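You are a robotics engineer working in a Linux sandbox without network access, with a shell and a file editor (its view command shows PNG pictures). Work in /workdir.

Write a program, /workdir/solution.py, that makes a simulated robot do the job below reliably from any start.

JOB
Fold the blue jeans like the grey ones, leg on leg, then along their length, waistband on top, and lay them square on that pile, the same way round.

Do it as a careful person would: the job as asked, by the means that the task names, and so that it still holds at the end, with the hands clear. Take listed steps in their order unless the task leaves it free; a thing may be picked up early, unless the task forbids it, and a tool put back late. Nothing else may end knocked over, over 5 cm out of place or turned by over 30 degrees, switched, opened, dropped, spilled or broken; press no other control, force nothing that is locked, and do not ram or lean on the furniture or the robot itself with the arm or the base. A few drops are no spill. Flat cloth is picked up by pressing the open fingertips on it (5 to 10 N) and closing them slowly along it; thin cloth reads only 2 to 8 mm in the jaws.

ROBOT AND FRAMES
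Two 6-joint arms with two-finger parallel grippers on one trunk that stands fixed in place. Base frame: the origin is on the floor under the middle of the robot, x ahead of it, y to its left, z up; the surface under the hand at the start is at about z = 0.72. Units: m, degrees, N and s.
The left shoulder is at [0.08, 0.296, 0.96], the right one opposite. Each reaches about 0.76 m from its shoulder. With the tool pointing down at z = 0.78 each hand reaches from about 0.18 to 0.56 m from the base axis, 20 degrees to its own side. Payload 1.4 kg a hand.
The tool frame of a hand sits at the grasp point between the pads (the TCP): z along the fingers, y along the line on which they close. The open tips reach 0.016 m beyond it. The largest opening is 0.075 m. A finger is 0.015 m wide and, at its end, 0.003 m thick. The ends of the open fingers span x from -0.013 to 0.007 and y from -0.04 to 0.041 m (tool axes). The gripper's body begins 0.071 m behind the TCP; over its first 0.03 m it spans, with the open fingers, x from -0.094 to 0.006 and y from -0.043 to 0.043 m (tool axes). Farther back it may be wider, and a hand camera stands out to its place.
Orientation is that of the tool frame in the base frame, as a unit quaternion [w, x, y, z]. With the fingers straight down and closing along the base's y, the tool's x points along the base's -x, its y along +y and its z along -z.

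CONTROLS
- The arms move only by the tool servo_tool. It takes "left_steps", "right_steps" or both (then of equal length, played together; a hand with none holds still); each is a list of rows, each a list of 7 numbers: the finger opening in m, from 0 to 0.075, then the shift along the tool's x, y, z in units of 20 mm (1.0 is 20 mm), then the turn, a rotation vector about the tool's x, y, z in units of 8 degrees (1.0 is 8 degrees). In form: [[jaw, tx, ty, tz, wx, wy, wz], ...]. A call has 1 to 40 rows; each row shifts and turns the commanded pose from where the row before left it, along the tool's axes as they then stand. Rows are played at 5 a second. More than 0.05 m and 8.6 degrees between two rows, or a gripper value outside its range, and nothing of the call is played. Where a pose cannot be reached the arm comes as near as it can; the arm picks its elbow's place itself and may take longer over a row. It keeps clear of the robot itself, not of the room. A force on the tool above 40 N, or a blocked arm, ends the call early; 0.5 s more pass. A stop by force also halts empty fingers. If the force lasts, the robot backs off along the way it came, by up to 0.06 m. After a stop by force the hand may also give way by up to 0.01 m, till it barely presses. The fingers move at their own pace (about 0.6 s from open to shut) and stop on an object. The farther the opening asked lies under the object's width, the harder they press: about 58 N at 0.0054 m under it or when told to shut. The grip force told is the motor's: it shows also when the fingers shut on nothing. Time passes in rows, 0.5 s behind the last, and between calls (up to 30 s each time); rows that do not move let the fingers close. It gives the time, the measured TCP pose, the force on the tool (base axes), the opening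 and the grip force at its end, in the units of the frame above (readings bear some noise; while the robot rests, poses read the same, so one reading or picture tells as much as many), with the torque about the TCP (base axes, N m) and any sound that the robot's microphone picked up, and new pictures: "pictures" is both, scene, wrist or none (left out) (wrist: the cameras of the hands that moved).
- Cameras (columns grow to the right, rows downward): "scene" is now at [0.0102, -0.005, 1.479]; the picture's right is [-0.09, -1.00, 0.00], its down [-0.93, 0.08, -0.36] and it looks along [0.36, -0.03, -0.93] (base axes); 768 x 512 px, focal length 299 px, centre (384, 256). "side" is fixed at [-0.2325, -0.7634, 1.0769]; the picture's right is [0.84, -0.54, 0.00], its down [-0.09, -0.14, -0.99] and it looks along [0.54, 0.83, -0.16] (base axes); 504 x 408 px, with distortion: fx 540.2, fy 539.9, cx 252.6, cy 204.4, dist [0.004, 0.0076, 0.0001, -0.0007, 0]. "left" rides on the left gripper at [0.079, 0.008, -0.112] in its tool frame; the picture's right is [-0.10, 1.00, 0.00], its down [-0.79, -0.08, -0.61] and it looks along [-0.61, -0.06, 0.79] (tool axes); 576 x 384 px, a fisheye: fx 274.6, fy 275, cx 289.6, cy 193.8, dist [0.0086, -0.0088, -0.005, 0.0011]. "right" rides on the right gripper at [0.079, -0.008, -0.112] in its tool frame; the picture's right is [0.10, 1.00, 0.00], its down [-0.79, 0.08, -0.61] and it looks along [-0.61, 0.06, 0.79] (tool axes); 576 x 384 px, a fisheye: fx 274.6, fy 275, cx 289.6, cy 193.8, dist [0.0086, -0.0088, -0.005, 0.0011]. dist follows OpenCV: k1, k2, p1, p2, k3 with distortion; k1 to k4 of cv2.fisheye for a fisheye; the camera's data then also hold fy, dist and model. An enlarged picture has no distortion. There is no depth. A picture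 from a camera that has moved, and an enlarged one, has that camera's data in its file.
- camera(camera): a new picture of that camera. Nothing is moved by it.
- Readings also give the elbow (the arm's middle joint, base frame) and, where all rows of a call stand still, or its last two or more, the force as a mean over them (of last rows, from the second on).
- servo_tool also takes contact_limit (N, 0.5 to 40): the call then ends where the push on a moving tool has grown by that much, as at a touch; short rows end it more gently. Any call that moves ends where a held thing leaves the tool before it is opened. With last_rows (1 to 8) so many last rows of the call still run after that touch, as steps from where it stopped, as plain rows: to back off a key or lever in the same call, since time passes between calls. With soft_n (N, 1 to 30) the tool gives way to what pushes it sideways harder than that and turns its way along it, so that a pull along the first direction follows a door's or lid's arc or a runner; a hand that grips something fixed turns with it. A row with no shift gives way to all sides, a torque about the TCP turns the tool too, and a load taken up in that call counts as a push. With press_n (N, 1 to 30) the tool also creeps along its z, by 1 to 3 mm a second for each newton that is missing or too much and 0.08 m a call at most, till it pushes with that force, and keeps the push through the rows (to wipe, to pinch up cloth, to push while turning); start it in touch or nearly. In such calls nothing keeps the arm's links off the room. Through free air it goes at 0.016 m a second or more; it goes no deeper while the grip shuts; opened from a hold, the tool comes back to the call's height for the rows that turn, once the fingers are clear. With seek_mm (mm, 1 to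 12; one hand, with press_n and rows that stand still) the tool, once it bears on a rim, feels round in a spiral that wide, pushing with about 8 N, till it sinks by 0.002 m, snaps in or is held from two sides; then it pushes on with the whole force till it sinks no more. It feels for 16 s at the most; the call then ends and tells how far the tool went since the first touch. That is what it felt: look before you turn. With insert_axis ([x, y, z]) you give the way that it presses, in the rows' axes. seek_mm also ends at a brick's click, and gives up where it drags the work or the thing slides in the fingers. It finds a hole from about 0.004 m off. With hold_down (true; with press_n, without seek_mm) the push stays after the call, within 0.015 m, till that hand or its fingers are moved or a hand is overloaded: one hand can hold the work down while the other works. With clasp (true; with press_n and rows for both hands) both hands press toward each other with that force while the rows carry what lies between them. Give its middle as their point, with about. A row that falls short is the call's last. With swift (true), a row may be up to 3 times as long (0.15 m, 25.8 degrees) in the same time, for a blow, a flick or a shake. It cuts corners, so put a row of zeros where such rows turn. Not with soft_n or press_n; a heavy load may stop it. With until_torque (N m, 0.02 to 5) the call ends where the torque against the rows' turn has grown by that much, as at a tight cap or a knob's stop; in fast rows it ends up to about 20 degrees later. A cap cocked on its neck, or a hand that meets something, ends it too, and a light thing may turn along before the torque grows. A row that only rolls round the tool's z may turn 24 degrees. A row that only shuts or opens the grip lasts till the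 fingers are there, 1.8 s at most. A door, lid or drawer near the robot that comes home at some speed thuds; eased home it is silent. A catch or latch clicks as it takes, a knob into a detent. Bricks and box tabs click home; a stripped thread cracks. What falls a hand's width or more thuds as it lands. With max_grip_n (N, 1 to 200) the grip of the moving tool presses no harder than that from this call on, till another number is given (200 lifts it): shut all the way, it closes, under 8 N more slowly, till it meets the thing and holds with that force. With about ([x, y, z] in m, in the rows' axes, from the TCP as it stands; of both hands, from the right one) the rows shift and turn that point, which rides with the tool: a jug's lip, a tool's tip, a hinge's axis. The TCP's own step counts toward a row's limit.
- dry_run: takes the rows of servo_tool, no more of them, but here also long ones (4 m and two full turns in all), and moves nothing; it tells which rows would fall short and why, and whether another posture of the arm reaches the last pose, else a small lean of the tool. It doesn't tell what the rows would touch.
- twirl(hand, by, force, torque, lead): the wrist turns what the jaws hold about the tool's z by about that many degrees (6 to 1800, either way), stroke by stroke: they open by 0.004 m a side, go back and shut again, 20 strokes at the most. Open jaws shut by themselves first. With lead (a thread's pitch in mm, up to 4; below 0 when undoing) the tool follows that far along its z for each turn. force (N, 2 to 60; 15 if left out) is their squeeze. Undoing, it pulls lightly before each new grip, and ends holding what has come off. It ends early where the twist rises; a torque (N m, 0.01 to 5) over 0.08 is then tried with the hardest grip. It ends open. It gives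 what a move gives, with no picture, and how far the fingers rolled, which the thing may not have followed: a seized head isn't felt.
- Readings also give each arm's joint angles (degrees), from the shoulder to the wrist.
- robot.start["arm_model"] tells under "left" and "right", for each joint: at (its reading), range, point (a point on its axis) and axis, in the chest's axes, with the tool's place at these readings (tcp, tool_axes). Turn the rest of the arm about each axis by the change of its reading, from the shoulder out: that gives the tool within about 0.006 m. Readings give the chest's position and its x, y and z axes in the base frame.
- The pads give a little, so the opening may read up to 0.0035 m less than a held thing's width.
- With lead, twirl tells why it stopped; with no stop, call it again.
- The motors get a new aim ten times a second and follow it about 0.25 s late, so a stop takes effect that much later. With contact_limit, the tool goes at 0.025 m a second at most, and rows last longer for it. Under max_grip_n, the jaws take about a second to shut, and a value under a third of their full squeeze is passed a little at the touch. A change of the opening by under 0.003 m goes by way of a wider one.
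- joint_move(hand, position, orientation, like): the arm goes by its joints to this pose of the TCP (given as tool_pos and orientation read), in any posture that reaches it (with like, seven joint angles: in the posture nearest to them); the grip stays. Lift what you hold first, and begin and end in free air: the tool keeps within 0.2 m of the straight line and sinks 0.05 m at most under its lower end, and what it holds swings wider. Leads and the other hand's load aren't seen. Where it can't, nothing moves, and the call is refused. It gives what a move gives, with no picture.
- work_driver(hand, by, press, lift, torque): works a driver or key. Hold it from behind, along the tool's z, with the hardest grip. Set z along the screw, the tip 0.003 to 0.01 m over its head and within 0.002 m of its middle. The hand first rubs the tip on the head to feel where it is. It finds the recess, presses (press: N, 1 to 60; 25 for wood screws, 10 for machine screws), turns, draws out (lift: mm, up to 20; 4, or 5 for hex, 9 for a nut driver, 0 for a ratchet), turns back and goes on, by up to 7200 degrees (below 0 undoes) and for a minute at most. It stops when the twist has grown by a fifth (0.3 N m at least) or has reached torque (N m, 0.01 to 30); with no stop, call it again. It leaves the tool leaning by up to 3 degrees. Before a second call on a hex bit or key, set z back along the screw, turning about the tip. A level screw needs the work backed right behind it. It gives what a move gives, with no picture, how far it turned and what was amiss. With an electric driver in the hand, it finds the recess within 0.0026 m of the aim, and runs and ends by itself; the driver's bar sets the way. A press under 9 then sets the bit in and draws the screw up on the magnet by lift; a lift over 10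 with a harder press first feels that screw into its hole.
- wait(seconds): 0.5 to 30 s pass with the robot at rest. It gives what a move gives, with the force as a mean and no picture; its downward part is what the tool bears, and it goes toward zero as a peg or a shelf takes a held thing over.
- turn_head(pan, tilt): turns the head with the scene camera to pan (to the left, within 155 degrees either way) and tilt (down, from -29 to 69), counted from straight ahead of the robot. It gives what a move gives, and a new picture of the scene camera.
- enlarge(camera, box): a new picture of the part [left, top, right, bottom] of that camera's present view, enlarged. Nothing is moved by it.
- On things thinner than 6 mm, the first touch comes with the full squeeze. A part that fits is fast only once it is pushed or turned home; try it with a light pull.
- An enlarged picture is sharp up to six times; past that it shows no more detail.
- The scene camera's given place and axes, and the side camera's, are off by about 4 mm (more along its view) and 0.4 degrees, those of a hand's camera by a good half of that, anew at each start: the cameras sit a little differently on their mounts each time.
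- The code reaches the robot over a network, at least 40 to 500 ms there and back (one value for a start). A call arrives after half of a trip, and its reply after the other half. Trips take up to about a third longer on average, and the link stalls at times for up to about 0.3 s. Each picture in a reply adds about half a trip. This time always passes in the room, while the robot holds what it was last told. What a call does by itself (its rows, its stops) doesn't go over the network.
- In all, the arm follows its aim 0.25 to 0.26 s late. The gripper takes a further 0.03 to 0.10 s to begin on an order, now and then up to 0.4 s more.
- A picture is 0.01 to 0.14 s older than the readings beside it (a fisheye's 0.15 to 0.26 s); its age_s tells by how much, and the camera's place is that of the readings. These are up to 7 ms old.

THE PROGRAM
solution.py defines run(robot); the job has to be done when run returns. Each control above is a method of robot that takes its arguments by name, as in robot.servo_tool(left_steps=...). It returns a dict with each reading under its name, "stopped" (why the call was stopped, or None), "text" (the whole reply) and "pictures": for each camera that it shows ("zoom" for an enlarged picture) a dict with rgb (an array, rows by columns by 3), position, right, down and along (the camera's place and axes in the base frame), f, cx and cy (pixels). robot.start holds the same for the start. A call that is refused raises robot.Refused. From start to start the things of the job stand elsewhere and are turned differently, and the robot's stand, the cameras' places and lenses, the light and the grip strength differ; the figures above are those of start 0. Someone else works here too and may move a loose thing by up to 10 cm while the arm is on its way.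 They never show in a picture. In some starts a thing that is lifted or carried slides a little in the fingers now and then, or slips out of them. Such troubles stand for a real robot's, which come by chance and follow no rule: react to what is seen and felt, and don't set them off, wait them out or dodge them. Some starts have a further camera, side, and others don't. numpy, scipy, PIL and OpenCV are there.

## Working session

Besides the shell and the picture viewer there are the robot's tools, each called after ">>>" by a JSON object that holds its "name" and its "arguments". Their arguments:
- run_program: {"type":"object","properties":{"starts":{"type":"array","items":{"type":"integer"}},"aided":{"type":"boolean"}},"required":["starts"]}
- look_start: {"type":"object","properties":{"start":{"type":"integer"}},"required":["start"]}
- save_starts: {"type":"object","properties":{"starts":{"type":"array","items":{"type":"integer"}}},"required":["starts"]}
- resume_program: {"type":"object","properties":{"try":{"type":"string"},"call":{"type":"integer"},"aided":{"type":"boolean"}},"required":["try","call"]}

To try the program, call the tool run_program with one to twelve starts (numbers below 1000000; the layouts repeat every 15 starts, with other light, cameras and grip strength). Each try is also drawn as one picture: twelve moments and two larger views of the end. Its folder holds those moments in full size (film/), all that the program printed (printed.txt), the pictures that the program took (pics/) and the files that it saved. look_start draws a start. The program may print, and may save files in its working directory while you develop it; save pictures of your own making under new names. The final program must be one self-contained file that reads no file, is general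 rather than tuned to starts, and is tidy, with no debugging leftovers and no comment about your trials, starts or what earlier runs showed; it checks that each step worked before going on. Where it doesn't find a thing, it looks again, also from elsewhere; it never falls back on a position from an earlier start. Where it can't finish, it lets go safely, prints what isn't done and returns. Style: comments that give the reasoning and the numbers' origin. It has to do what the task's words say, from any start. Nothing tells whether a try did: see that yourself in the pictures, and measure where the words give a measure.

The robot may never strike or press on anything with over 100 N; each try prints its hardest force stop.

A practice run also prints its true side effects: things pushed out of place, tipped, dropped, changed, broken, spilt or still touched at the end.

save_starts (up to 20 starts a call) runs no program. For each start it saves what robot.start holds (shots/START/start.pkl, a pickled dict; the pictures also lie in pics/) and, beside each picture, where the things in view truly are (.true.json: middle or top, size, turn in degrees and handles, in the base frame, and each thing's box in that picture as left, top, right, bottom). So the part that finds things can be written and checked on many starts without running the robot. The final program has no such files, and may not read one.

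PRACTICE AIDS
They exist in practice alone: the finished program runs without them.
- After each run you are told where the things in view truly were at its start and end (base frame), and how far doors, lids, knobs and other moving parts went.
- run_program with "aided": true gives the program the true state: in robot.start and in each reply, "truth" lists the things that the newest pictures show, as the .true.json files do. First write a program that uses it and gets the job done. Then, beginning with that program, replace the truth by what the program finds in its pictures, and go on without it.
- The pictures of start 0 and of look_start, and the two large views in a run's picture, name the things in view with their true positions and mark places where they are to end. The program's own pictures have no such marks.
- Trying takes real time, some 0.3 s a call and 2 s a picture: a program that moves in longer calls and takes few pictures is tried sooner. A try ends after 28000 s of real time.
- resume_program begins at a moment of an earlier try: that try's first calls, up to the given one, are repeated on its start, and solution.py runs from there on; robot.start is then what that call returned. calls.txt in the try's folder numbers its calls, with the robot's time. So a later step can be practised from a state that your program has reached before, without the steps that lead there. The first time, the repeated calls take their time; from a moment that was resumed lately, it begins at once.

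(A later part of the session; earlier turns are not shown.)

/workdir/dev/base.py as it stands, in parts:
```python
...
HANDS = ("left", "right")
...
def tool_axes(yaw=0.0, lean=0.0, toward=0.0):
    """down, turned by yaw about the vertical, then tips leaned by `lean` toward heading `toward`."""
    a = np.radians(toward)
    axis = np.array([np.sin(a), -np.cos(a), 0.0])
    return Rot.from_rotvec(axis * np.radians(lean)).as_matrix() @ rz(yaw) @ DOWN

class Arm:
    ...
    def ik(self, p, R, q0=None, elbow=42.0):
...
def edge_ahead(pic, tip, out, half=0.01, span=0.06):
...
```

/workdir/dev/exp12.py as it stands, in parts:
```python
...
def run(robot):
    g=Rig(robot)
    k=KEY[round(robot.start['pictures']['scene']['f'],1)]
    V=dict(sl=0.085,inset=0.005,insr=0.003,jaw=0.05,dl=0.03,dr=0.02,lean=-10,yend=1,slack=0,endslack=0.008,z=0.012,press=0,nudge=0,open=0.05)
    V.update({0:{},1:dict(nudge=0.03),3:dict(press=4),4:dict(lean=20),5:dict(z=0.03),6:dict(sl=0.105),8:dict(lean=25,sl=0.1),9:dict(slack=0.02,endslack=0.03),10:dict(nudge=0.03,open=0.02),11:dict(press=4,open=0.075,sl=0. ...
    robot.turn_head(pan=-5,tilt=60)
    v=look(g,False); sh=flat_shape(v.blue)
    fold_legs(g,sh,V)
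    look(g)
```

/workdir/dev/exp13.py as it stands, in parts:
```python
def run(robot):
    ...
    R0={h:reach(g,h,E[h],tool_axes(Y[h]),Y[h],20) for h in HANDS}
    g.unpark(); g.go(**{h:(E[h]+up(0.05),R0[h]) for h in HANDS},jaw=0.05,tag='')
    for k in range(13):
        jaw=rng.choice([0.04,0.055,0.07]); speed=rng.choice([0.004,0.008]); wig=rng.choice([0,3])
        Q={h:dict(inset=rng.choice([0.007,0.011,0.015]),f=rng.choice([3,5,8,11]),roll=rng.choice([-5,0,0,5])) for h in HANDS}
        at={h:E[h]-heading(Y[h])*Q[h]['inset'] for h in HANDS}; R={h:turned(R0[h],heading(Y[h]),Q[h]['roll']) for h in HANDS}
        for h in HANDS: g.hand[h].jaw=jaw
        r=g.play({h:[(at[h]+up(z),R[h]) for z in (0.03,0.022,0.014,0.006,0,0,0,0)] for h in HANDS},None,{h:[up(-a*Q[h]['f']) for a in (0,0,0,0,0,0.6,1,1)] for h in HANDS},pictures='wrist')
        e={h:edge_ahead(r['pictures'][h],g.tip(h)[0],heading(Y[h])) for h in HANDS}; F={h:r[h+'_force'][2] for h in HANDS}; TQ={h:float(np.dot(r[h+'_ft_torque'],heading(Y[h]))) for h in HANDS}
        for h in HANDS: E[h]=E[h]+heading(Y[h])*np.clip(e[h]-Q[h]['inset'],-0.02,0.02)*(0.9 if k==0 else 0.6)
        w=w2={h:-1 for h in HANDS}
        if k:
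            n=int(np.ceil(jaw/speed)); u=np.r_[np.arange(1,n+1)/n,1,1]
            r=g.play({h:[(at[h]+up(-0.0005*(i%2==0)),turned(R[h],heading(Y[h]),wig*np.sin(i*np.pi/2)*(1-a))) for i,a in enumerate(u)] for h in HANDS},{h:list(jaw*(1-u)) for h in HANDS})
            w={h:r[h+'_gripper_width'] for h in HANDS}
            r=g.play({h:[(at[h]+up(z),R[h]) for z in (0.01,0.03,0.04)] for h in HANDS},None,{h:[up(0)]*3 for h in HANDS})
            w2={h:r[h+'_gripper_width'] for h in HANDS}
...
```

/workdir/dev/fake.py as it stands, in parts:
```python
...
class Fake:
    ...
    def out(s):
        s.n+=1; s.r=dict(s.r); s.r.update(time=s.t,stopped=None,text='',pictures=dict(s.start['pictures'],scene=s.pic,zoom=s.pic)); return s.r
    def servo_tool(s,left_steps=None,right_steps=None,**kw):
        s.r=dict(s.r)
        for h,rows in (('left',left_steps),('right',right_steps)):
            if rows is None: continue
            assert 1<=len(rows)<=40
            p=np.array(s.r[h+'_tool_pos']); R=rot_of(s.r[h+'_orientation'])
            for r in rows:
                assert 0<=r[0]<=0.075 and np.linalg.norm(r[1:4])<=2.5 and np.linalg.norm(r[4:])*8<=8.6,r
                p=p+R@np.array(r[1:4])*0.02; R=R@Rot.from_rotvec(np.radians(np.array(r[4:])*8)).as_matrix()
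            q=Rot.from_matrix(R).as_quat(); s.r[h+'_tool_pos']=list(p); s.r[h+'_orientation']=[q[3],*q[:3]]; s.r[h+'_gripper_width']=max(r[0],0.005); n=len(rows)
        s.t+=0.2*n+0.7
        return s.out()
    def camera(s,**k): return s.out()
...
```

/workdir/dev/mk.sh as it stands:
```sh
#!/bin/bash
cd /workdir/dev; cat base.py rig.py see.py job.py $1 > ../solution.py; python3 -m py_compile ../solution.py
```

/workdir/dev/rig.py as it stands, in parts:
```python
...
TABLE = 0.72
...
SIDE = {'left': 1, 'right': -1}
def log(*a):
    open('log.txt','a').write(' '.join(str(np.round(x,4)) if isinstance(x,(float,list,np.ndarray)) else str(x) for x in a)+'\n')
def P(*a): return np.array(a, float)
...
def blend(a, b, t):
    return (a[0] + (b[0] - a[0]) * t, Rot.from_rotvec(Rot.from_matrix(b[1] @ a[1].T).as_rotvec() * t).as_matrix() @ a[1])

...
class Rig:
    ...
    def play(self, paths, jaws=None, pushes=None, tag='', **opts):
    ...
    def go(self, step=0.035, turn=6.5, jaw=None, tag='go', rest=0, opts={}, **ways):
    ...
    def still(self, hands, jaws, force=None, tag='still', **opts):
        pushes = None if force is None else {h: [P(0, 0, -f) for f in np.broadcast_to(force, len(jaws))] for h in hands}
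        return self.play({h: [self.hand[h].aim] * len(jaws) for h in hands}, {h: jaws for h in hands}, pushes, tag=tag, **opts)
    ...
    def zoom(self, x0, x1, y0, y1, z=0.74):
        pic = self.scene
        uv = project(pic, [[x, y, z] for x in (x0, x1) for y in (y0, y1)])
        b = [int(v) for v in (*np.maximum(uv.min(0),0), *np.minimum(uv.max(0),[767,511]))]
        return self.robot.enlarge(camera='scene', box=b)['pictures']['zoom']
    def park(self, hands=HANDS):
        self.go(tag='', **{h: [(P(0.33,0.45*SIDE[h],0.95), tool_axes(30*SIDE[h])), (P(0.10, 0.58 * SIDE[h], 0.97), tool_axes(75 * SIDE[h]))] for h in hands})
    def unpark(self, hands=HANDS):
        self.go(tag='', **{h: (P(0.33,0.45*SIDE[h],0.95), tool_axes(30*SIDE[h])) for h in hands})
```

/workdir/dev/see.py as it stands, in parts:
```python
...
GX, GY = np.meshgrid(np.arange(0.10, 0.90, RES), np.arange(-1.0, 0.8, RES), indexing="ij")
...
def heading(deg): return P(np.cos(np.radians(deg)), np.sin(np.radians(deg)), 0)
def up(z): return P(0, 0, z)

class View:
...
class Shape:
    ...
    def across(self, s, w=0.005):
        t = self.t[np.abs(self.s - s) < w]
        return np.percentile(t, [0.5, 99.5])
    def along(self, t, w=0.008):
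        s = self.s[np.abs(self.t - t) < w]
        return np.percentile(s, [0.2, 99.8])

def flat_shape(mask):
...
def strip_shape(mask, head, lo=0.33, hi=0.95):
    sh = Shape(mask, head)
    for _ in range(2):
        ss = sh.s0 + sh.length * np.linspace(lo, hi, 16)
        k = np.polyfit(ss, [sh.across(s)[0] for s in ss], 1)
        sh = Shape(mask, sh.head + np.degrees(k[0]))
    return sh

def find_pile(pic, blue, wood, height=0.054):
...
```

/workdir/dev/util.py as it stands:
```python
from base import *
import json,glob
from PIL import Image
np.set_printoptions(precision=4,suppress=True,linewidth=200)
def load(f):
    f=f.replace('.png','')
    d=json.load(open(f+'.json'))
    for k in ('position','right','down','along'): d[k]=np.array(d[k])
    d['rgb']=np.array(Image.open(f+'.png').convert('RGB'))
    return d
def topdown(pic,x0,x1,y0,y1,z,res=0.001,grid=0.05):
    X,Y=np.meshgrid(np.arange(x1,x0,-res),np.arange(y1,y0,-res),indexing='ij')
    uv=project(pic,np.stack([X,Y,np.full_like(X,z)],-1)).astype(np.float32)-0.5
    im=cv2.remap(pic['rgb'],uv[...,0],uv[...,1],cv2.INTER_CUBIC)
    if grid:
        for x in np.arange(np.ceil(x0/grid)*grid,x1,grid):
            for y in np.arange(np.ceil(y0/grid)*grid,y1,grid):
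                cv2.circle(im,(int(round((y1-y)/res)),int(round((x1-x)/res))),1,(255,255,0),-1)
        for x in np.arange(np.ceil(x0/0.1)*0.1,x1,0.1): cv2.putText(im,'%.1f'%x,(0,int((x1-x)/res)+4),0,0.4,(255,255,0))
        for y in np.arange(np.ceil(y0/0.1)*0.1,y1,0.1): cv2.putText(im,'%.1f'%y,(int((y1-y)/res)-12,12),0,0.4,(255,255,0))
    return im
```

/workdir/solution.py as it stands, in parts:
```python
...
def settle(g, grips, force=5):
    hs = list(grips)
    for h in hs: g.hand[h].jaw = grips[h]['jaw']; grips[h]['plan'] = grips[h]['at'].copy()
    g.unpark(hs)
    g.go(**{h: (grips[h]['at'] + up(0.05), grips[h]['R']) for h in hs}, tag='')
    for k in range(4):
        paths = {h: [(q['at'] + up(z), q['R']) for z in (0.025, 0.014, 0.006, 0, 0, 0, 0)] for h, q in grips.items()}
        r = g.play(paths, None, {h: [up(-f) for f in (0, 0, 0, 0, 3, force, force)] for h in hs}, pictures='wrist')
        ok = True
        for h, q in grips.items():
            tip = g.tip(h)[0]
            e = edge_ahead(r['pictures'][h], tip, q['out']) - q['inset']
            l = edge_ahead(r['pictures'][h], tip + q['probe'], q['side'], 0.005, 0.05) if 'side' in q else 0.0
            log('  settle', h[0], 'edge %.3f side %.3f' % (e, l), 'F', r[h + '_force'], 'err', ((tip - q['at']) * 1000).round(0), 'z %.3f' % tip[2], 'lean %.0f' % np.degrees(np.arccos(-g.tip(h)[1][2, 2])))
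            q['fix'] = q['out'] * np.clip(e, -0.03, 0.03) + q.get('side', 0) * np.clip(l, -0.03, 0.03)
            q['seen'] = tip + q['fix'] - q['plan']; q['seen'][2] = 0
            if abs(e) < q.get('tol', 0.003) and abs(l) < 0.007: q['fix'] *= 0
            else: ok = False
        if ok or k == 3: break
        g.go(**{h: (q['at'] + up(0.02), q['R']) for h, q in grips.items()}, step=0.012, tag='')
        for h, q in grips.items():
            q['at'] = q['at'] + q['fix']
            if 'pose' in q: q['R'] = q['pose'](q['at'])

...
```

View /workdir/pics/m.png

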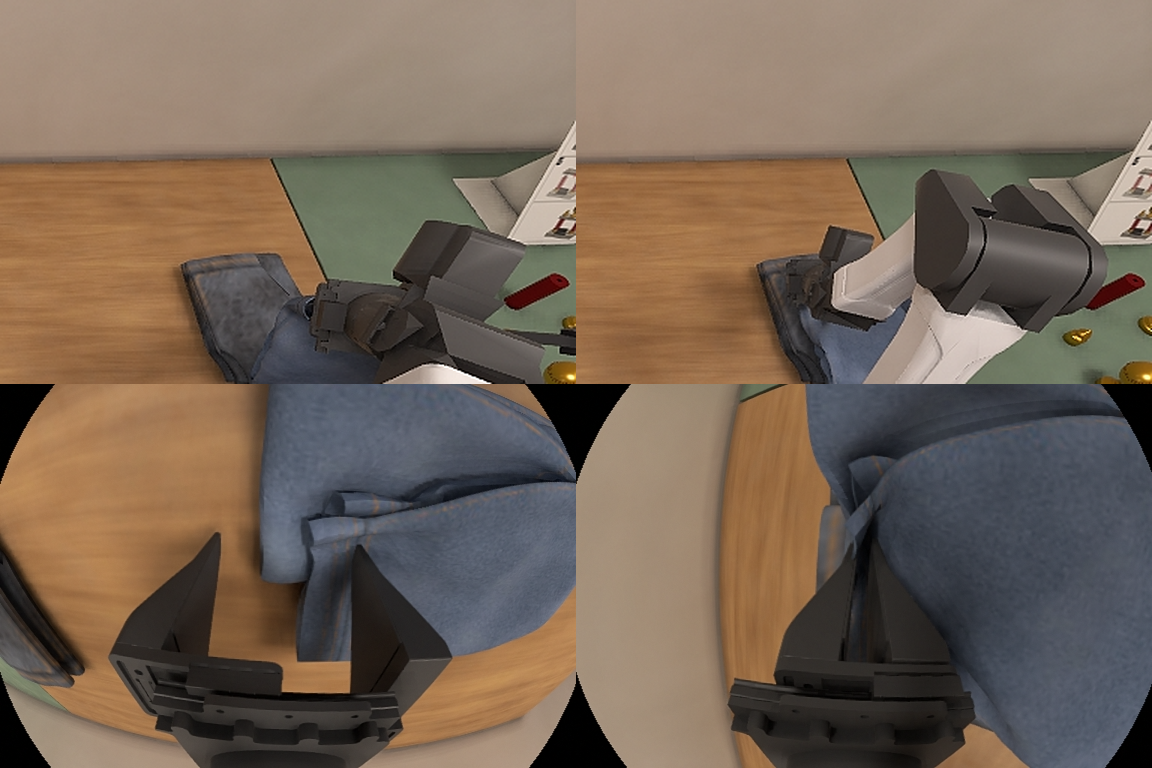

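```bash
cd /workdir/dev; cp job.py job_old.py; cat > job.py <<'E'

BASE = {h: P(0.06, 0.3 * SIDE[h], 0) for h in HANDS}
HELD = 0.0022
V = {}
class Again(Exception): pass
def turned(R, axis, deg): return Rot.from_rotvec(np.asarray(axis, float) * np.radians(deg)).as_matrix() @ R
def tilt(R, lean, toward): return turned(R, heading(toward - 90), lean)
def bearing(v): return np.degrees(np.arctan2(v[1], v[0]))

def reach(g, h, tip, R, toward=None, most=44, elbow=55):
    """R leaned as little as needed for the arm to reach tip; and whether it does"""
    if toward is None: toward = bearing(tip - BASE[h])
    if abs(tip[1]) < 0.5 and tip[2] < 0.85: R = tilt(R, min(0, (tip[0] - 0.285) / 0.06 * 25), 0)
    for lean in np.arange(0, most + 1, 2.0):
        Rl = tilt(R, lean, toward)
        if g.hand[h].arm.ik(tip, Rl, None, elbow)[2] < 1: return Rl, True
    return Rl, False
def pose(g, h, tip, R, **k): return tip, reach(g, h, tip, R, **k)[0]

def look(g, zoom=True, tag=''):
    g.park()
    r = g.robot.camera(camera='scene'); pic = r['pictures']['scene']
    g.scene = pic
    v = View(pic)
    for t in r.get('truth', []):
        if 'blue' in t['name']: log('TRUE', tag, t['centre'], str(t.get('corners')), t.get('top_z'), t.get('size'), t.get('turn'))
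    if zoom:
        g.zoom(GX[v.blue].min() - 0.05, GX[v.blue].max() + 0.05, GY[v.blue].min() - 0.05, GY[v.blue].max() + 0.05)
    return v

class Grip:
    def __init__(self, at, axes, out, inset, jaw, follow=0.0, roll=0.0, side=None, probe=None, force=4.5):
        self.at, self.plan, self.axes, self.out, self.inset, self.jaw = at, at.copy(), axes, out, inset, jaw
        self.follow, self.roll, self.side, self.probe, self.force = follow, roll, side, probe, force
        self.offset = np.zeros(3)
    @property
    def R(self):
        R = self.axes(self.at); ahead = np.cross(R[:, 1], up(1))
        return turned(R, ahead / np.linalg.norm(ahead), self.roll)

def settle(g, grips):
    todo = dict(grips)
    for k in range(4):
        R = {h: q.R for h, q in todo.items()}
        for h, q in todo.items(): g.hand[h].jaw = q.jaw
        g.go(**{h: (q.at + up(0.04), R[h]) for h, q in todo.items()}, tag='', step=0.035 if k == 0 else 0.014)
        paths = {h: [(q.at + up(z), R[h]) for z in (0.025, 0.014, 0.006, 0, 0, 0, 0)] for h, q in todo.items()}
        r = g.play(paths, None, {h: [up(-f * q.force) for f in (0, 0, 0, 0, 0.6, 1, 1)] for h, q in todo.items()}, pictures='wrist')
        if r['stopped']:
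            log('  settle stopped', r['stopped'])
            for q in todo.values(): q.at = q.at + up(0.004)
            continue
        for h, q in list(todo.items()):
            tip = g.tip(h)[0]
            e = edge_ahead(r['pictures'][h], tip, q.out) - q.inset
            l = edge_ahead(r['pictures'][h], tip + q.probe, q.side, 0.005, 0.05) if q.side is not None else 0.0
            ahead = np.cross(R[h][:, 1], up(1)); q.torque = float(np.dot(r[h + '_ft_torque'], ahead))
            log('  settle', h[0], 'edge %.3f side %.3f' % (e, l), 'F', r[h + '_force'], 'tq %.2f' % q.torque, 'err', ((tip - q.at) * 1000).round(0), 'z %.3f' % tip[2], 'lean %.0f' % np.degrees(np.arccos(-g.tip(h)[1][2, 2])))
            fix = q.out * e + (0 if q.side is None else q.side * l)
            q.offset = (tip + fix - q.plan) * P(1, 1, 0); q.short = e
            if abs(e) < 0.004 and abs(l) < 0.009 or k == 3: del todo[h]
            else: q.at = q.at + 0.8 * fix * min(1, 0.035 / np.linalg.norm(fix))
        if not todo: break

def shut(g, grips, speed=0.006):
    n = int(np.ceil(max(q.jaw for q in grips.values()) / speed))
    u = np.r_[np.arange(1, n + 1) / n, 1, 1]
    paths = {h: [(g.hand[h].aim[0] - q.out * q.follow * q.jaw / 2 * a + up(-0.0003 * (k % 2 == 0)), g.hand[h].aim[1]) for k, a in enumerate(u)] for h, q in grips.items()}
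    g.play(paths, {h: list(q.jaw * (1 - u)) for h, q in grips.items()}, pictures='wrist')
    for h, q in grips.items(): q.held = paths[h][-1][0]

def holds(g, h): return g.last[h + '_gripper_width'] >= HELD

def pinch(g, grips):
    g.unpark(list(grips))
    todo = dict(grips)
    for attempt in range(4):
        settle(g, todo); shut(g, todo)
        log('  w', list(todo), [g.last[h + '_gripper_width'] for h in todo])
        g.go(**{h: (q.held + up(0.02), g.hand[h].aim[1]) for h, q in todo.items()}, step=0.008, rest=1, tag='')
        log('  w', list(todo), [g.last[h + '_gripper_width'] for h in todo])
        todo = {h: q for h, q in todo.items() if not holds(g, h)}
        if not todo: return
        log('  MISS', list(todo))
        g.still(list(todo), [0.02, 0.04], tag='')
        for h, q in todo.items():
            q.roll += 3 * np.sign(q.torque); q.force += 1.5
            q.inset += 0.003; q.at = q.at - q.out * 0.003; q.plan = q.plan - q.out * 0.003
    raise Again('no grip')

def release(g, goals, ahead, gap, nudge, rise=0.003):
    """open a little and push ahead, which rolls the turned-back edge out"""
    n = max(2, int(np.ceil(nudge / 0.012)))
    steps = [(0.0005, 0), (0.001, 0), (0.0015, 0)] + [(nudge * (i + 1) / n, rise * (i + 1) / n) for i in range(n)] + [(nudge + 0.004, z) for z in (0.015, 0.04, 0.07)]
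    paths = {h: [(p + ahead * a + up(z), R) for a, z in steps] for h, (p, R) in goals.items()}
    g.play(paths, {h: [gap / 2] + [gap] * (len(steps) - 2) + [max(gap, 0.05)] for h in goals}, pictures='wrist')

def fold_legs(g, sh):
    edge = lambda s: sh.across(sh.s0 + s)[1] - sh.mid
    yaw = sh.head + 90
    S = {'left': V['sl'], 'right': sh.length - 0.038}
    yl = np.degrees(np.arctan2(edge(V['sl'] + 0.02) - edge(V['sl'] - 0.02), 0.04))
    grips = {}
    for h, y, roll, sign in (('left', yaw + yl, 3.5, -1), ('right', yaw, -1.5, 1)):
        at = sh.at(sh.s0 + S[h], sh.mid + edge(S[h]) - V['inset'], 0.003)
        t = sh.mid + edge(0.02 if h == 'left' else sh.length - 0.02) - 0.025
        grips[h] = Grip(at, lambda p, h=h, y=y: reach(g, h, p, tool_axes(y, 20, y), y, 24)[0], heading(y), V['inset'], 0.055, 0, roll, sh.S * sign, sh.at(sh.along(t)[int(sign > 0)], t, 0.003) - at)
    pinch(g, grips)
    off = {h: grips[h].offset for h in HANDS}
    log('  off', off['left'], off['right'])
    J = lambda h, ds, t, z: sh.at(sh.s0 + S[h] + ds, sh.mid + t, z) + off[h]
    T = {h: edge(S[h]) - grips[h].inset for h in HANDS}
    land = {'left': T['left'] - V['dl'], 'right': T['right'] - V['dr']}
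    end = {h: reach(g, h, J(h, 0, -land[h] - V['nudge'], 0.01), tool_axes(y), 0)[0] for h, y in (('left', yaw - yl * V['yend']), ('right', yaw))}
    R0 = {h: g.hand[h].aim[1] for h in HANDS}
    Rm = lambda h, u: blend((0, R0[h]), (0, end[h]), u)[1]
    L = [(J('left', 0.004, T['left'] - 0.02, 0.05), Rm('left', 0))]; R = [(J('right', -0.018, T['right'] - 0.022, 0.06), Rm('right', 0))]
    ts = [(0.7, 0.115), (0.36, 0.135), (0.0, 0.125), (-0.35, 0.105), (-0.65, 0.075), (-0.9, 0.045)]
    for k, (th, (t, z)) in enumerate(zip([45, 70, 92, 110, 130, 152], ts)):
        c, s = np.cos(np.radians(th)), np.sin(np.radians(th)); u = (k + 1) / 6
        rl = T['left'] - 0.012 - (V['dl'] - 0.012) * u
        L.append((J('left', 0.004, rl * c, 0.003 + 0.95 * rl * s), Rm('left', u)))
        R.append((J('right', -0.018, t * (T['right'] * 0.87 if t > 0 else land['right']), z), Rm('right', u)))
    r = g.go(left=L, right=R, tag='', step=0.025, rest=2, opts=dict(pictures='wrist'))
    log('  w', [r[h + '_gripper_width'] for h in HANDS], r['stopped'])
    goal = {}
    for h in HANDS:
        spot = J(h, 0, -edge(S[h]), 0.004)
        e = edge_ahead(r['pictures'][h], spot, -sh.T, 0.008, 0.04)
        log('  land', h[0], 'edge %.3f' % e)
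        goal[h] = (J(h, 0 if h == 'left' else -V['endslack'], -land[h], V['z']) - sh.T * np.clip(e, -0.02, 0.02) * V['gain'], end[h])
    g.go(**goal, tag='down', step=0.015, rest=1, opts=dict(pictures='wrist'))
    release(g, goal, -sh.T, V['open'], V['nudge'])

def end_grip(g, h, sh, t, sign, depth, jaw, force=5):
    out = sh.S * sign; inset = depth - jaw / 2; yaw = sh.head + 90
    at = sh.at(sh.along(t)[int(sign > 0)], t, 0.003) - out * inset
    return Grip(at, lambda p: reach(g, h, p, tool_axes(yaw), yaw)[0], out, inset, jaw, 1, force=force)

def swing(g, h, start, goal, yaw, hover):
    d = goal - start; r = np.linalg.norm(d[:2]) / 2; ahead = bearing(d)
    way = []
    for a, z in [(0.1, 0.3), (0.4, 0.65), (0.8, 0.88), (1.2, 0.85), (1.55, 0.62), (1.8, 0.35), (2.0, 0.0)]:
        p = start + d * a / 2 + up(max(z * r, hover) if a > 1 else z * r)
        way.append(pose(g, h, p, tilt(tool_axes(yaw), 15 * (1 - a), ahead)))
    return way

def fold_hems(g, sh, length):
    q = end_grip(g, 'right', sh, sh.across(sh.s1 - 0.03).mean(), 1, V['dh'], 0.055)
    pinch(g, {'right': q})
    travel = 2 * (sh.length - V['dh'] + 0.018 - length)
    goal = q.held - sh.S * travel + up(V['zh'])
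    way = swing(g, 'right', q.held, goal, sh.head + 90, 0)
    g.go(right=way, step=0.025, tag='hems', rest=1, opts=dict(pictures='wrist'))
    release(g, {'right': way[-1]}, -sh.S, V['oh'], V['nh'])

def fold_waist(g, sh):
    t = sh.across(sh.s0 + 0.025).mean(); yaw = sh.head + 90
    q = end_grip(g, 'left', sh, t, -1, V['dw'], 0.06)
    pinch(g, {'left': q})
    back = V['dw'] - V['over']
    travel = sh.along(t + V['tw'] - 0.02)[1] - sh.along(t)[0] - V['dw'] - back
    start = q.held; goal = start + sh.S * travel + up(0.022) + sh.T * V['tw']
    drag = next((d for d in np.arange(0, 0.2, 0.02) if reach(g, 'left', goal - sh.S * (d - V['nw']), tool_axes(yaw), most=30, elbow=50)[1]), 0.2)
    log('  drag', drag)
    if drag:
        start = start - sh.S * drag; goal = goal - sh.S * drag
        g.go(left=pose(g, 'left', start + up(0.02), tool_axes(yaw)), step=0.015, tag='drag', rest=1, opts=dict(pictures='scene'))
    way = swing(g, 'left', start, goal, yaw, 0.02)
    r = g.go(left=way, step=0.025, tag='waist', rest=2, opts=dict(pictures='wrist'))
    spot = g.tip('left')[0] * P(1, 1, 0) + up(TABLE + 0.012) + sh.S * back - sh.T * 0.04
    e = edge_ahead(r['pictures']['left'], spot, sh.S, 0.008, 0.05)
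    log('  land edge %.3f' % e)
    goal = pose(g, 'left', goal + sh.S * np.clip(e, -0.03, 0.03) * V['gw'], tilt(tool_axes(yaw), -15, sh.head))
    g.go(left=goal, step=0.012, tag='down', rest=1, opts=dict(pictures='wrist'))
    release(g, {'left': goal}, sh.S, V['ow'], V['nw'])

def carry(g, sh, pile):
    c, ph, length = pile
    t0, t1 = np.percentile(sh.t, [0.5, 99.5]); t = (t0 + t1) / 2 - V['tc']; yaw = sh.head + 90
    depth = V['dc']
    q = end_grip(g, 'right', sh, t, 1, depth, 0.075, 6)
    pinch(g, {'right': q})
    p0 = q.held; size = sh.along(t)[1] - sh.s0; hang = size - depth
    way = [pose(g, 'right', p0 - sh.S * a * hang + up(z), tool_axes(yaw)) for a, z in [(0.05, 0.04), (0.28, 0.6 * hang), (0.65, hang), (0.75, hang + 0.11)]]
    g.go(right=way, step=0.025, tag='lift', opts=dict(pictures='scene'))
    D = heading(ph); top = 0.054
    final = c + D * (size / 2 - depth) - heading(ph + 90) * V['tc'] + up(TABLE + top)
    way = [pose(g, 'right', final - D * a * hang + up(z * hang + 0.012), tool_axes(ph + 90), elbow=42) for a, z in [(1.0, 1.2), (0.97, 0.97), (0.68, 0.85), (0.4, 0.62), (0.17, 0.33), (0, 0)]]
    g.go(right=way[0], step=0.025, turn=5, tag='over', rest=5, opts=dict(pictures='both'))
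    g.go(right=way[1:], step=0.02, tag='laid', rest=1, opts=dict(pictures='both'))
    g.zoom(c[0] - 0.2, c[0] + 0.2, c[1] - 0.2, c[1] + 0.2, 0.78)
    p, R = way[-1]
    g.play({'right': [(p + D * a + up(z), R) for a, z in [(0.005, 0), (0.012, 0), (0.02, 0), (0.028, 0.002), (0.032, 0.01), (0.034, 0.035), (0.034, 0.07), (0.034, 0.10)]]}, {'right': [0.015, 0.03, 0.045, 0.06, 0.075, 0.075, 0.075, 0.075]})

def pile_of(v):
    m, face, b = find_pile(v.pic, v.blue, v.wood)
    c, wh, a = cv2.minAreaRect(np.stack([GX[face], GY[face]], -1).astype(np.float32))
    if wh[0] < wh[1]: a += 90
    return P(c[0], c[1], 0), (a + 90) % 180 - 90, max(wh) + 0.02
E
cat > exp15.py <<'E'
KEY={299.4:0,389.9:1,339.0:3,286.1:4,315.2:5,391.1:6,321.4:7,393.7:8,315.8:9,352.1:10,369.4:11,383.8:12,311.7:13,368.5:14}
def run(robot):
    import warnings; warnings.simplefilter('ignore')
    g=Rig(robot)
    k=KEY.get(round(robot.start['pictures']['scene']['f'],1),2)
    V.update(sl=0.085,inset=0.010,dl=0.04,dr=0.04,yend=1,endslack=0.008,z=0.012,nudge=0.035,open=0.02,gain=1,
             dh=0.025,zh=0.012,oh=0.03,nh=0.035,dw=0.035,over=0.02,tw=0,gw=1,ow=0.04,nw=0.02,tc=0.005,dc=0.055)
    V.update({0:{},1:dict(open=0.012,dh=0.02),2:dict(),3:dict(nudge=0.05,oh=0.015),4:dict(z=0.008,nh=0.05,dw=0.028),5:dict(open=0.03,dc=0.045),7:dict(yend=0,dh=0.03),8:dict(),9:dict(dl=0.03,dr=0.03,nudge=0.025,dc=0.045),11:dict(z=0.018,zh=0.02),13:dict(inset=0.008,dh=0.018),14:dict(sl=0.075,dw=0.028)}.get(k,{}))
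    robot.turn_head(pan=-5,tilt=60)
    v=look(g,False,'flat'); sh=flat_shape(v.blue); pile=pile_of(v); log('pile',*pile)
    try:
        log('legs'); fold_legs(g,sh)
        v=look(g,tag='legs'); sh=strip_shape(v.blue,sh.head)
        log('hems',round(sh.length,3),round(sh.head,1),[np.ptp(sh.across(sh.s0+s)) for s in (0.03,0.1,0.2,0.3,0.45,0.68)]); fold_hems(g,sh,0.54)
        v=look(g,tag='hems'); sh=strip_shape(v.blue,sh.head,0.42)
        log('waist',round(sh.length,3),round(sh.head,1)); fold_waist(g,sh)
        v=look(g,tag='waist'); sh=strip_shape(v.blue,sh.head,0.15,0.85)
        log('carry',round(sh.length,3),round(np.ptp(sh.t),3),round(sh.head,1)); carry(g,sh,pile)
    except Again as e: log('GAVE UP',e); g.still(HANDS,[0.05]*3)
    look(g,tag='end')
E
./mk.sh exp15.py; rm -f log.txt; time python3 fake.py 0 2 2>&1 | tail -5; grep -c . log.txt; grep -E "ik miss|drag" log.txt | head -20
```

```text
    return _wrapit(obj, method, *args, **kwds)
    result = getattr(arr, method)(*args, **kwds)
numpy._core._exceptions._UFuncNoLoopError: ufunc 'multiply' did not contain a loop with signature matching types (dtype('<U5'), dtype('float64')) -> None
10
real	0m0.918s
user	0m0.863s
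sys	0m0.121s
```

```bash
cd /workdir/dev; python3 - <<'E'
s=open('rig.py').read()
s=s.replace("if isinstance(x,(float,list,np.ndarray)) else","if isinstance(x,(float,list,np.ndarray)) and np.asarray(x).dtype.kind=='f' else")
open('rig.py','w').write(s)
E
./mk.sh exp15.py; rm -f log.txt; time python3 fake.py 0 2 2>&1 | tail -5; grep -c . log.txt; grep -E "ik miss|drag" log.txt | head -20
```

```text
start 0 time 167 calls 70
start 2 time 154 calls 66
108
   !! ik miss right [0.4416 0.3792 0.8539] 0.0158 [ 57.  80.  42. -21.  86.  65.]
   !! ik miss right [0.4427 0.3958 0.864 ] 0.0238 [ 60.  84.  42. -33.  96.  67.]
   !! ik miss right [0.4437 0.4124 0.8742] 0.0374 [ 60.  83.  42. -33.  95.  66.]
   !! ik miss right [0.4452 0.4345 0.8733] 0.0586 [ 60.  82.  42. -33.  94.  63.]
   !! ik miss right [0.4466 0.4567 0.8725] 0.0757 [ 62.  84.  42. -36. 100.  69.]
   !! ik miss right [0.4481 0.4788 0.8716] 0.096 [ 63.  84.  42. -36. 101.  70.]
   !! ik miss right [0.4494 0.4982 0.8595] 0.1151 [ 64.  84.  42. -36. 101.  70.]
   !! ik miss right [0.4506 0.5175 0.8475] 0.1343 [ 64.  85.  42. -36. 102.  71.]
   !! ik miss right [0.4519 0.5369 0.8354] 0.1537 [ 65.  86.  42. -36. 102.  72.]
   !! ik miss right [0.4528 0.5507 0.821 ] 0.1685 [ 65.  86.  42. -36. 102.  72.]
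   !! ik miss right [0.4537 0.5646 0.8065] 0.1835 [ 65.  87.  42. -36. 102.  73.]
   !! ik miss right [0.4546 0.5784 0.792 ] 0.1987 [ 66.  88.  42. -36. 102.  73.]
   !! ik miss right [0.4553 0.5895 0.773 ] 0.2124 [ 66.  89.  42. -36. 102.  74.]
   !! ik miss right [0.4561 0.6005 0.754 ] 0.2263 [ 66.  90.  42. -36. 102.  74.]
   !! ik miss right [0.4568 0.6116 0.735 ] 0.2406 [ 66.  91.  42. -36. 103.  75.]
   !! ik miss right [0.4575 0.6232 0.736 ] 0.2511 [ 67.  91.  42. -36. 103.  75.]
   !! ik miss right [0.4583 0.6349 0.737 ] 0.2616 [ 67.  90.  42. -36. 103.  75.]
   !! ik miss right [0.4591 0.6465 0.738 ] 0.2721 [ 67.  90.  42. -36. 103.  76.]
  drag 0.0
   !! ik miss right [0.4779 0.3102 0.737 ] 0.0089 [53. 85. 42. -9. 93. 58.]
real	0m7.640s
user	0m7.640s
sys	0m0.216s
```

>>> {"name": "run_program", "arguments": {"starts": [0,1,2,3,4,5,7,8,9,11,13,14], "aided": true}}

```text
start 0: the program ran to its end; ended at 130 s after 52 calls; force stops 0; side effects: none; picture: runs/020_start0/film.png
truly, at the start (base frame, m): blue jeans middle [0.417, 0.023, 0.724]
truly, at the end (base frame, m): blue jeans middle [0.278, -0.479, 0.775]; folded grey jeans middle [0.358, -0.507, 0.76], turned -88.0 degrees; folded grey jeans middle [0.366, -0.505, 0.733], turned -91.0 degrees; gold baseball topper middle [0.191, -0.952, 0.763], turned 45.0 degrees

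start 1: the program ran to its end; ended at 167 s after 66 calls; force stops 0; side effects: none; picture: runs/020_start1/film.png
truly, at the start (base frame, m): blue jeans middle [0.417, 0.023, 0.724]
truly, at the end (base frame, m): blue jeans middle [0.251, -0.36, 0.758]; folded grey jeans middle [0.35, -0.503, 0.76], turned -76.0 degrees; folded grey jeans middle [0.357, -0.5, 0.733], turned -79.0 degrees; gold baseball topper middle [0.191, -0.952, 0.763], turned 45.0 degrees

start 2: the program ran to its end; ended at 158 s after 62 calls; force stops 0; side effects: none; picture: runs/020_start2/film.png
truly, at the start (base frame, m): blue jeans middle [0.452, -0.154, 0.724]
truly, at the end (base frame, m): blue jeans middle [0.356, -0.616, 0.769]; folded grey jeans middle [0.398, -0.686, 0.76], turned -96.0 degrees; folded grey jeans middle [0.406, -0.686, 0.733], turned -98.0 degrees

start 3: the program ran to its end; ended at 137 s after 55 calls; force stops 0; side effects: none; picture: runs/020_start3/film.png
truly, at the start (base frame, m): blue jeans middle [0.487, 0.023, 0.724]
truly, at the end (base frame, m): blue jeans middle [0.392, -0.543, 0.789]; folded grey jeans middle [0.408, -0.523, 0.76], turned -92.0 degrees; folded grey jeans middle [0.416, -0.522, 0.733], turned -95.0 degrees

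start 4: the program ran to its end; ended at 141 s after 59 calls; force stops 0; side effects: none; picture: runs/020_start4/film.png
truly, at the start (base frame, m): blue jeans middle [0.452, 0.129, 0.724]; folded grey jeans middle [0.423, -0.393, 0.76], turned -100.0 degrees; folded grey jeans middle [0.432, -0.394, 0.733], turned -102.0 degrees
truly, at the end (base frame, m): blue jeans middle [0.408, -0.394, 0.79]; gold baseball topper middle [0.226, -0.846, 0.763], turned 45.0 degrees; gold acorn nut middle [0.322, -0.842, 0.74], turned 45.0 degrees; folded grey jeans middle [0.424, -0.394, 0.76], turned -100.0 degrees

start 5: the program ran to its end; ended at 142 s after 61 calls; force stops 0; side effects: none; picture: runs/020_start5/film.png
truly, at the start (base frame, m): blue jeans middle [0.417, -0.048, 0.724]
truly, at the end (base frame, m): blue jeans middle [0.35, -0.556, 0.787]; folded grey jeans middle [0.376, -0.574, 0.76], turned -112.0 degrees; folded grey jeans middle [0.383, -0.576, 0.733], turned -115.0 degrees

start 7: the program ran to its end; ended at 177 s after 62 calls; force stops 0; side effects: none; picture: runs/020_start7/film.png
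truly, at the start (base frame, m): blue jeans middle [0.417, -0.048, 0.724]
truly, at the end (base frame, m): blue jeans middle [0.309, -0.626, 0.779]; folded grey jeans middle [0.364, -0.58, 0.76], turned -100.0 degrees; folded grey jeans middle [0.372, -0.581, 0.733], turned -103.0 degrees

start 8: the program ran to its end; ended at 182 s after 69 calls; force stops 0; side effects: none; picture: runs/020_start8/film.png
truly, at the start (base frame, m): blue jeans middle [0.523, 0.059, 0.724]; folded grey jeans middle [0.506, -0.446, 0.76], turned -105.0 degrees
truly, at the end (base frame, m): blue jeans middle [0.467, -0.443, 0.786]; gold baseball topper middle [0.297, -0.917, 0.763], turned 45.0 degrees

start 9: the program ran to its end; ended at 148 s after 52 calls; force stops 0; side effects: none; picture: runs/020_start9/film.png
truly, at the start (base frame, m): blue jeans middle [0.452, -0.012, 0.724]
truly, at the end (base frame, m): blue jeans middle [0.319, -0.396, 0.76]; folded grey jeans middle [0.381, -0.554, 0.76], turned -91.0 degrees; folded grey jeans middle [0.389, -0.553, 0.733], turned -94.0 degrees

start 11: the program ran to its end; ended at 148 s after 65 calls; force stops 0; side effects: none; picture: runs/020_start11/film.png
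truly, at the start (base frame, m): blue jeans middle [0.487, 0.023, 0.724]
truly, at the end (base frame, m): blue jeans middle [0.464, -0.437, 0.788]; folded grey jeans middle [0.466, -0.465, 0.76], turned -111.0 degrees

start 13: the program ran to its end; ended at 180 s after 68 calls; force stops 0; side effects: none; picture: runs/020_start13/film.png
truly, at the start (base frame, m): blue jeans middle [0.417, 0.023, 0.724]; folded grey jeans middle [0.382, -0.49, 0.76], turned -81.0 degrees; folded grey jeans middle [0.39, -0.488, 0.733], turned -83.0 degrees
truly, at the end (base frame, m): blue jeans middle [0.308, -0.395, 0.764]; folded grey jeans middle [0.382, -0.49, 0.76], turned -81.0 degrees; folded grey jeans middle [0.39, -0.488, 0.733], turned -83.0 degrees

start 14: the program ran to its end; ended at 192 s after 69 calls; force stops 0; side effects: none; picture: runs/020_start14/film.png
truly, at the start (base frame, m): blue jeans middle [0.452, -0.083, 0.724]
truly, at the end (base frame, m): blue jeans middle [0.314, -0.487, 0.763]; folded grey jeans middle [0.394, -0.619, 0.76], turned -93.0 degrees; folded grey jeans middle [0.402, -0.618, 0.733], turned -95.0 degrees
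```

```bash
cd /workdir/dev; python3 grid.py 020 0 2 0.0011 0.14 0.39; for s in 0 1 2 3 4 5 7 8 9 11 13 14; do echo "== $s"; grep -E "MISS|GAVE|TRUE legs|^hems 0|TEXT" ../runs/020_start$s/log.txt | cut -c1-200; done
```

```text
== 0
TRUE legs [0.283 0.032 0.728] [[0.277, 0.385, 0.754], [0.18, -0.317, 0.726], [0.301, -0.328, 0.726], [0.423, 0.38, 0.731]] 0.764 None None
hems 0.724 -96.2 [0.1351 0.1461 0.1606 0.1667 0.1406 0.123 ]
== 1
  MISS ['right']
TRUE legs [0.278 0.034 0.728] [[0.266, 0.384, 0.758], [0.18, -0.316, 0.726], [0.301, -0.328, 0.725], [0.417, 0.379, 0.731]] 0.768 None None
hems 0.73 -96.8 [0.1413 0.1509 0.1566 0.1674 0.1533 0.1265]
  MISS ['right']
== 2
  MISS ['left']
TRUE legs [ 0.349 -0.149  0.729] [[0.354, 0.214, 0.73], [0.22, -0.492, 0.728], [0.339, -0.503, 0.725], [0.493, 0.198, 0.737]] 0.761 None None
hems 0.715 -95.6 [0.1545 0.1893 0.2129 0.1977 0.16   0.1228]
== 3
TRUE legs [0.36  0.038 0.726] [[0.334, 0.396, 0.731], [0.258, -0.317, 0.728], [0.378, -0.327, 0.725], [0.49, 0.382, 0.737]] 0.759 None None
hems 0.724 -91.0 [0.1621 0.188  0.206  0.1971 0.1581 0.126 ]
  MISS ['right']
== 4
  MISS ['left']
TRUE legs [0.326 0.134 0.728] [[0.286, 0.472, 0.754], [0.21, -0.209, 0.728], [0.329, -0.222, 0.725], [0.449, 0.484, 0.732]] 0.764 None None
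hems 0.716 -96.2 [0.161  0.1534 0.1628 0.1647 0.1371 0.1219]
== 5
  MISS ['left']
TRUE legs [ 0.295 -0.039  0.728] [[0.313, 0.319, 0.729], [0.171, -0.386, 0.728], [0.291, -0.4, 0.726], [0.436, 0.306, 0.73]] 0.763 None None
hems 0.714 -95.7 [0.1287 0.1533 0.1775 0.1612 0.1352 0.1085]
== 7
TRUE legs [ 0.297 -0.042  0.728] [[0.274, 0.302, 0.737], [0.18, -0.388, 0.728], [0.3, -0.399, 0.726], [0.425, 0.309, 0.731]] 0.754 None None
hems 0.717 -95.9 [0.1487 0.1538 0.1804 0.1632 0.1375 0.119 ]
   TEXT ["left hand out of reach, approached as far as the arm can: row 40 (row 40: the arm would meet the robot's body; short by 0.015 m and 1.0 degrees)"]
   TEXT ["left hand out of reach, approached as far as the arm can: row 1 (row 1: the arm would meet the robot's body; short by 0.02 m and 3.0 degrees)"]
   TEXT ["left hand out of reach, approached as far as the arm can: row 1 (row 1: the arm would meet the robot's body; short by 0.032 m and 4.0 degrees)"]
  MISS ['right']
== 8
  MISS ['left', 'right']
TRUE legs [0.415 0.071 0.729] [[0.378, 0.416, 0.742], [0.291, -0.274, 0.728], [0.429, -0.279, 0.737], [0.541, 0.417, 0.734]] 0.769 None None
hems 0.714 -96.8 [0.1593 0.1709 0.1668 0.1632 0.1356 0.1415]
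== 9
TRUE legs [ 0.325 -0.006  0.726] [[0.295, 0.343, 0.738], [0.226, -0.354, 0.728], [0.347, -0.362, 0.725], [0.453, 0.346, 0.737]] 0.757 None None
hems 0.714 -91.3 [0.1561 0.18   0.2    0.1861 0.1522 0.1241]
== 11
  MISS ['left']
TRUE legs [0.356 0.038 0.728] [[0.352, 0.388, 0.761], [0.26, -0.317, 0.727], [0.38, -0.326, 0.725], [0.499, 0.378, 0.736]] 0.771 None None
hems 0.733 -97.1 [0.1334 0.1452 0.1546 0.1707 0.1533 0.1331]
== 13
  MISS ['left']
TRUE legs [0.287 0.027 0.728] [[0.256, 0.372, 0.749], [0.192, -0.32, 0.728], [0.312, -0.326, 0.725], [0.416, 0.376, 0.736]] 0.763 None None
hems 0.722 -94.6 [0.1465 0.1511 0.1643 0.1646 0.1386 0.1285]
  MISS ['right']
  MISS ['left']
   TEXT ["left hand out of reach, approached as far as the arm can: row 39 (row 39: the arm would meet the robot's body; short by 0.004 m and 0.0 degrees)"]
   TEXT ["left hand out of reach, approached as far as the arm can: row 1 (row 1: the arm would meet the robot's body; short by 0.019 m and 2.0 degrees)"]
   TEXT ["left hand out of reach, approached as far as the arm can: row 1 (row 1: the arm would meet the robot's body; short by 0.034 m and 5.0 degrees)"]
== 14
  MISS ['left']
TRUE legs [ 0.328 -0.075  0.728] [[0.31, 0.267, 0.747], [0.216, -0.423, 0.728], [0.336, -0.434, 0.725], [0.46, 0.273, 0.735]] 0.767 None None
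hems 0.725 -95.6 [0.1385 0.1515 0.1689 0.1682 0.141  0.1236]
  MISS ['left']
```

View /workdir/pics/m.png

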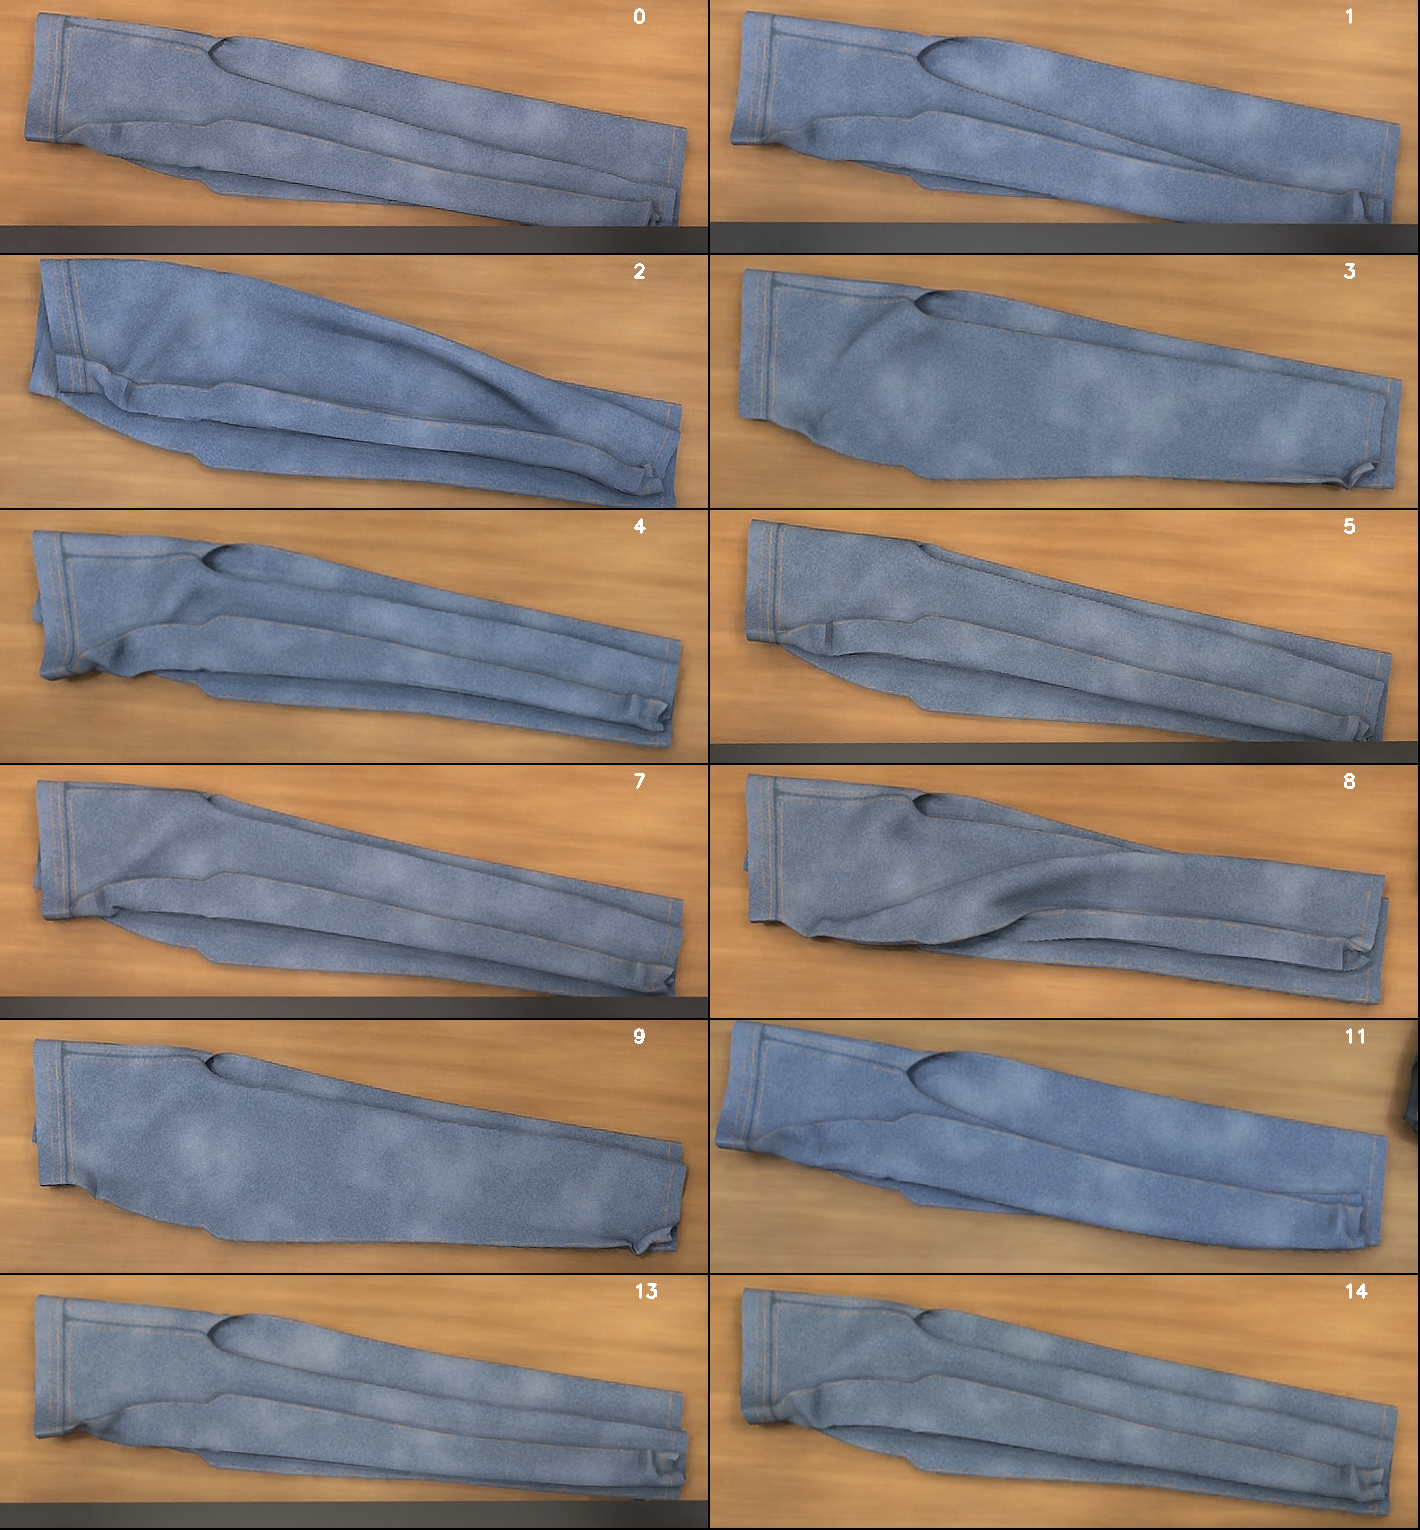

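```bash
cd /workdir/dev; python3 seq.py 020 0.002 1; python3 -c "
from PIL import Image
i=Image.open('/workdir/pics/m.png');w,h=i.size;print(w,h)
W=Image.new('RGB',(2*w,h//2));W.paste(i.crop((0,0,w,h//2)),(0,0));W.paste(i.crop((0,h//2,w,h)),(w,0));W=W.resize((1900,int(h/2*1900/2/w)),Image.LANCZOS);W.save('/workdir/pics/m.png')"
```

```text
['020_start0', '020_start1', '020_start2', '020_start3', '020_start4', '020_start5', '020_start7', '020_start8', '020_start9', '020_start11', '020_start13', '020_start14']
1114 2424
```

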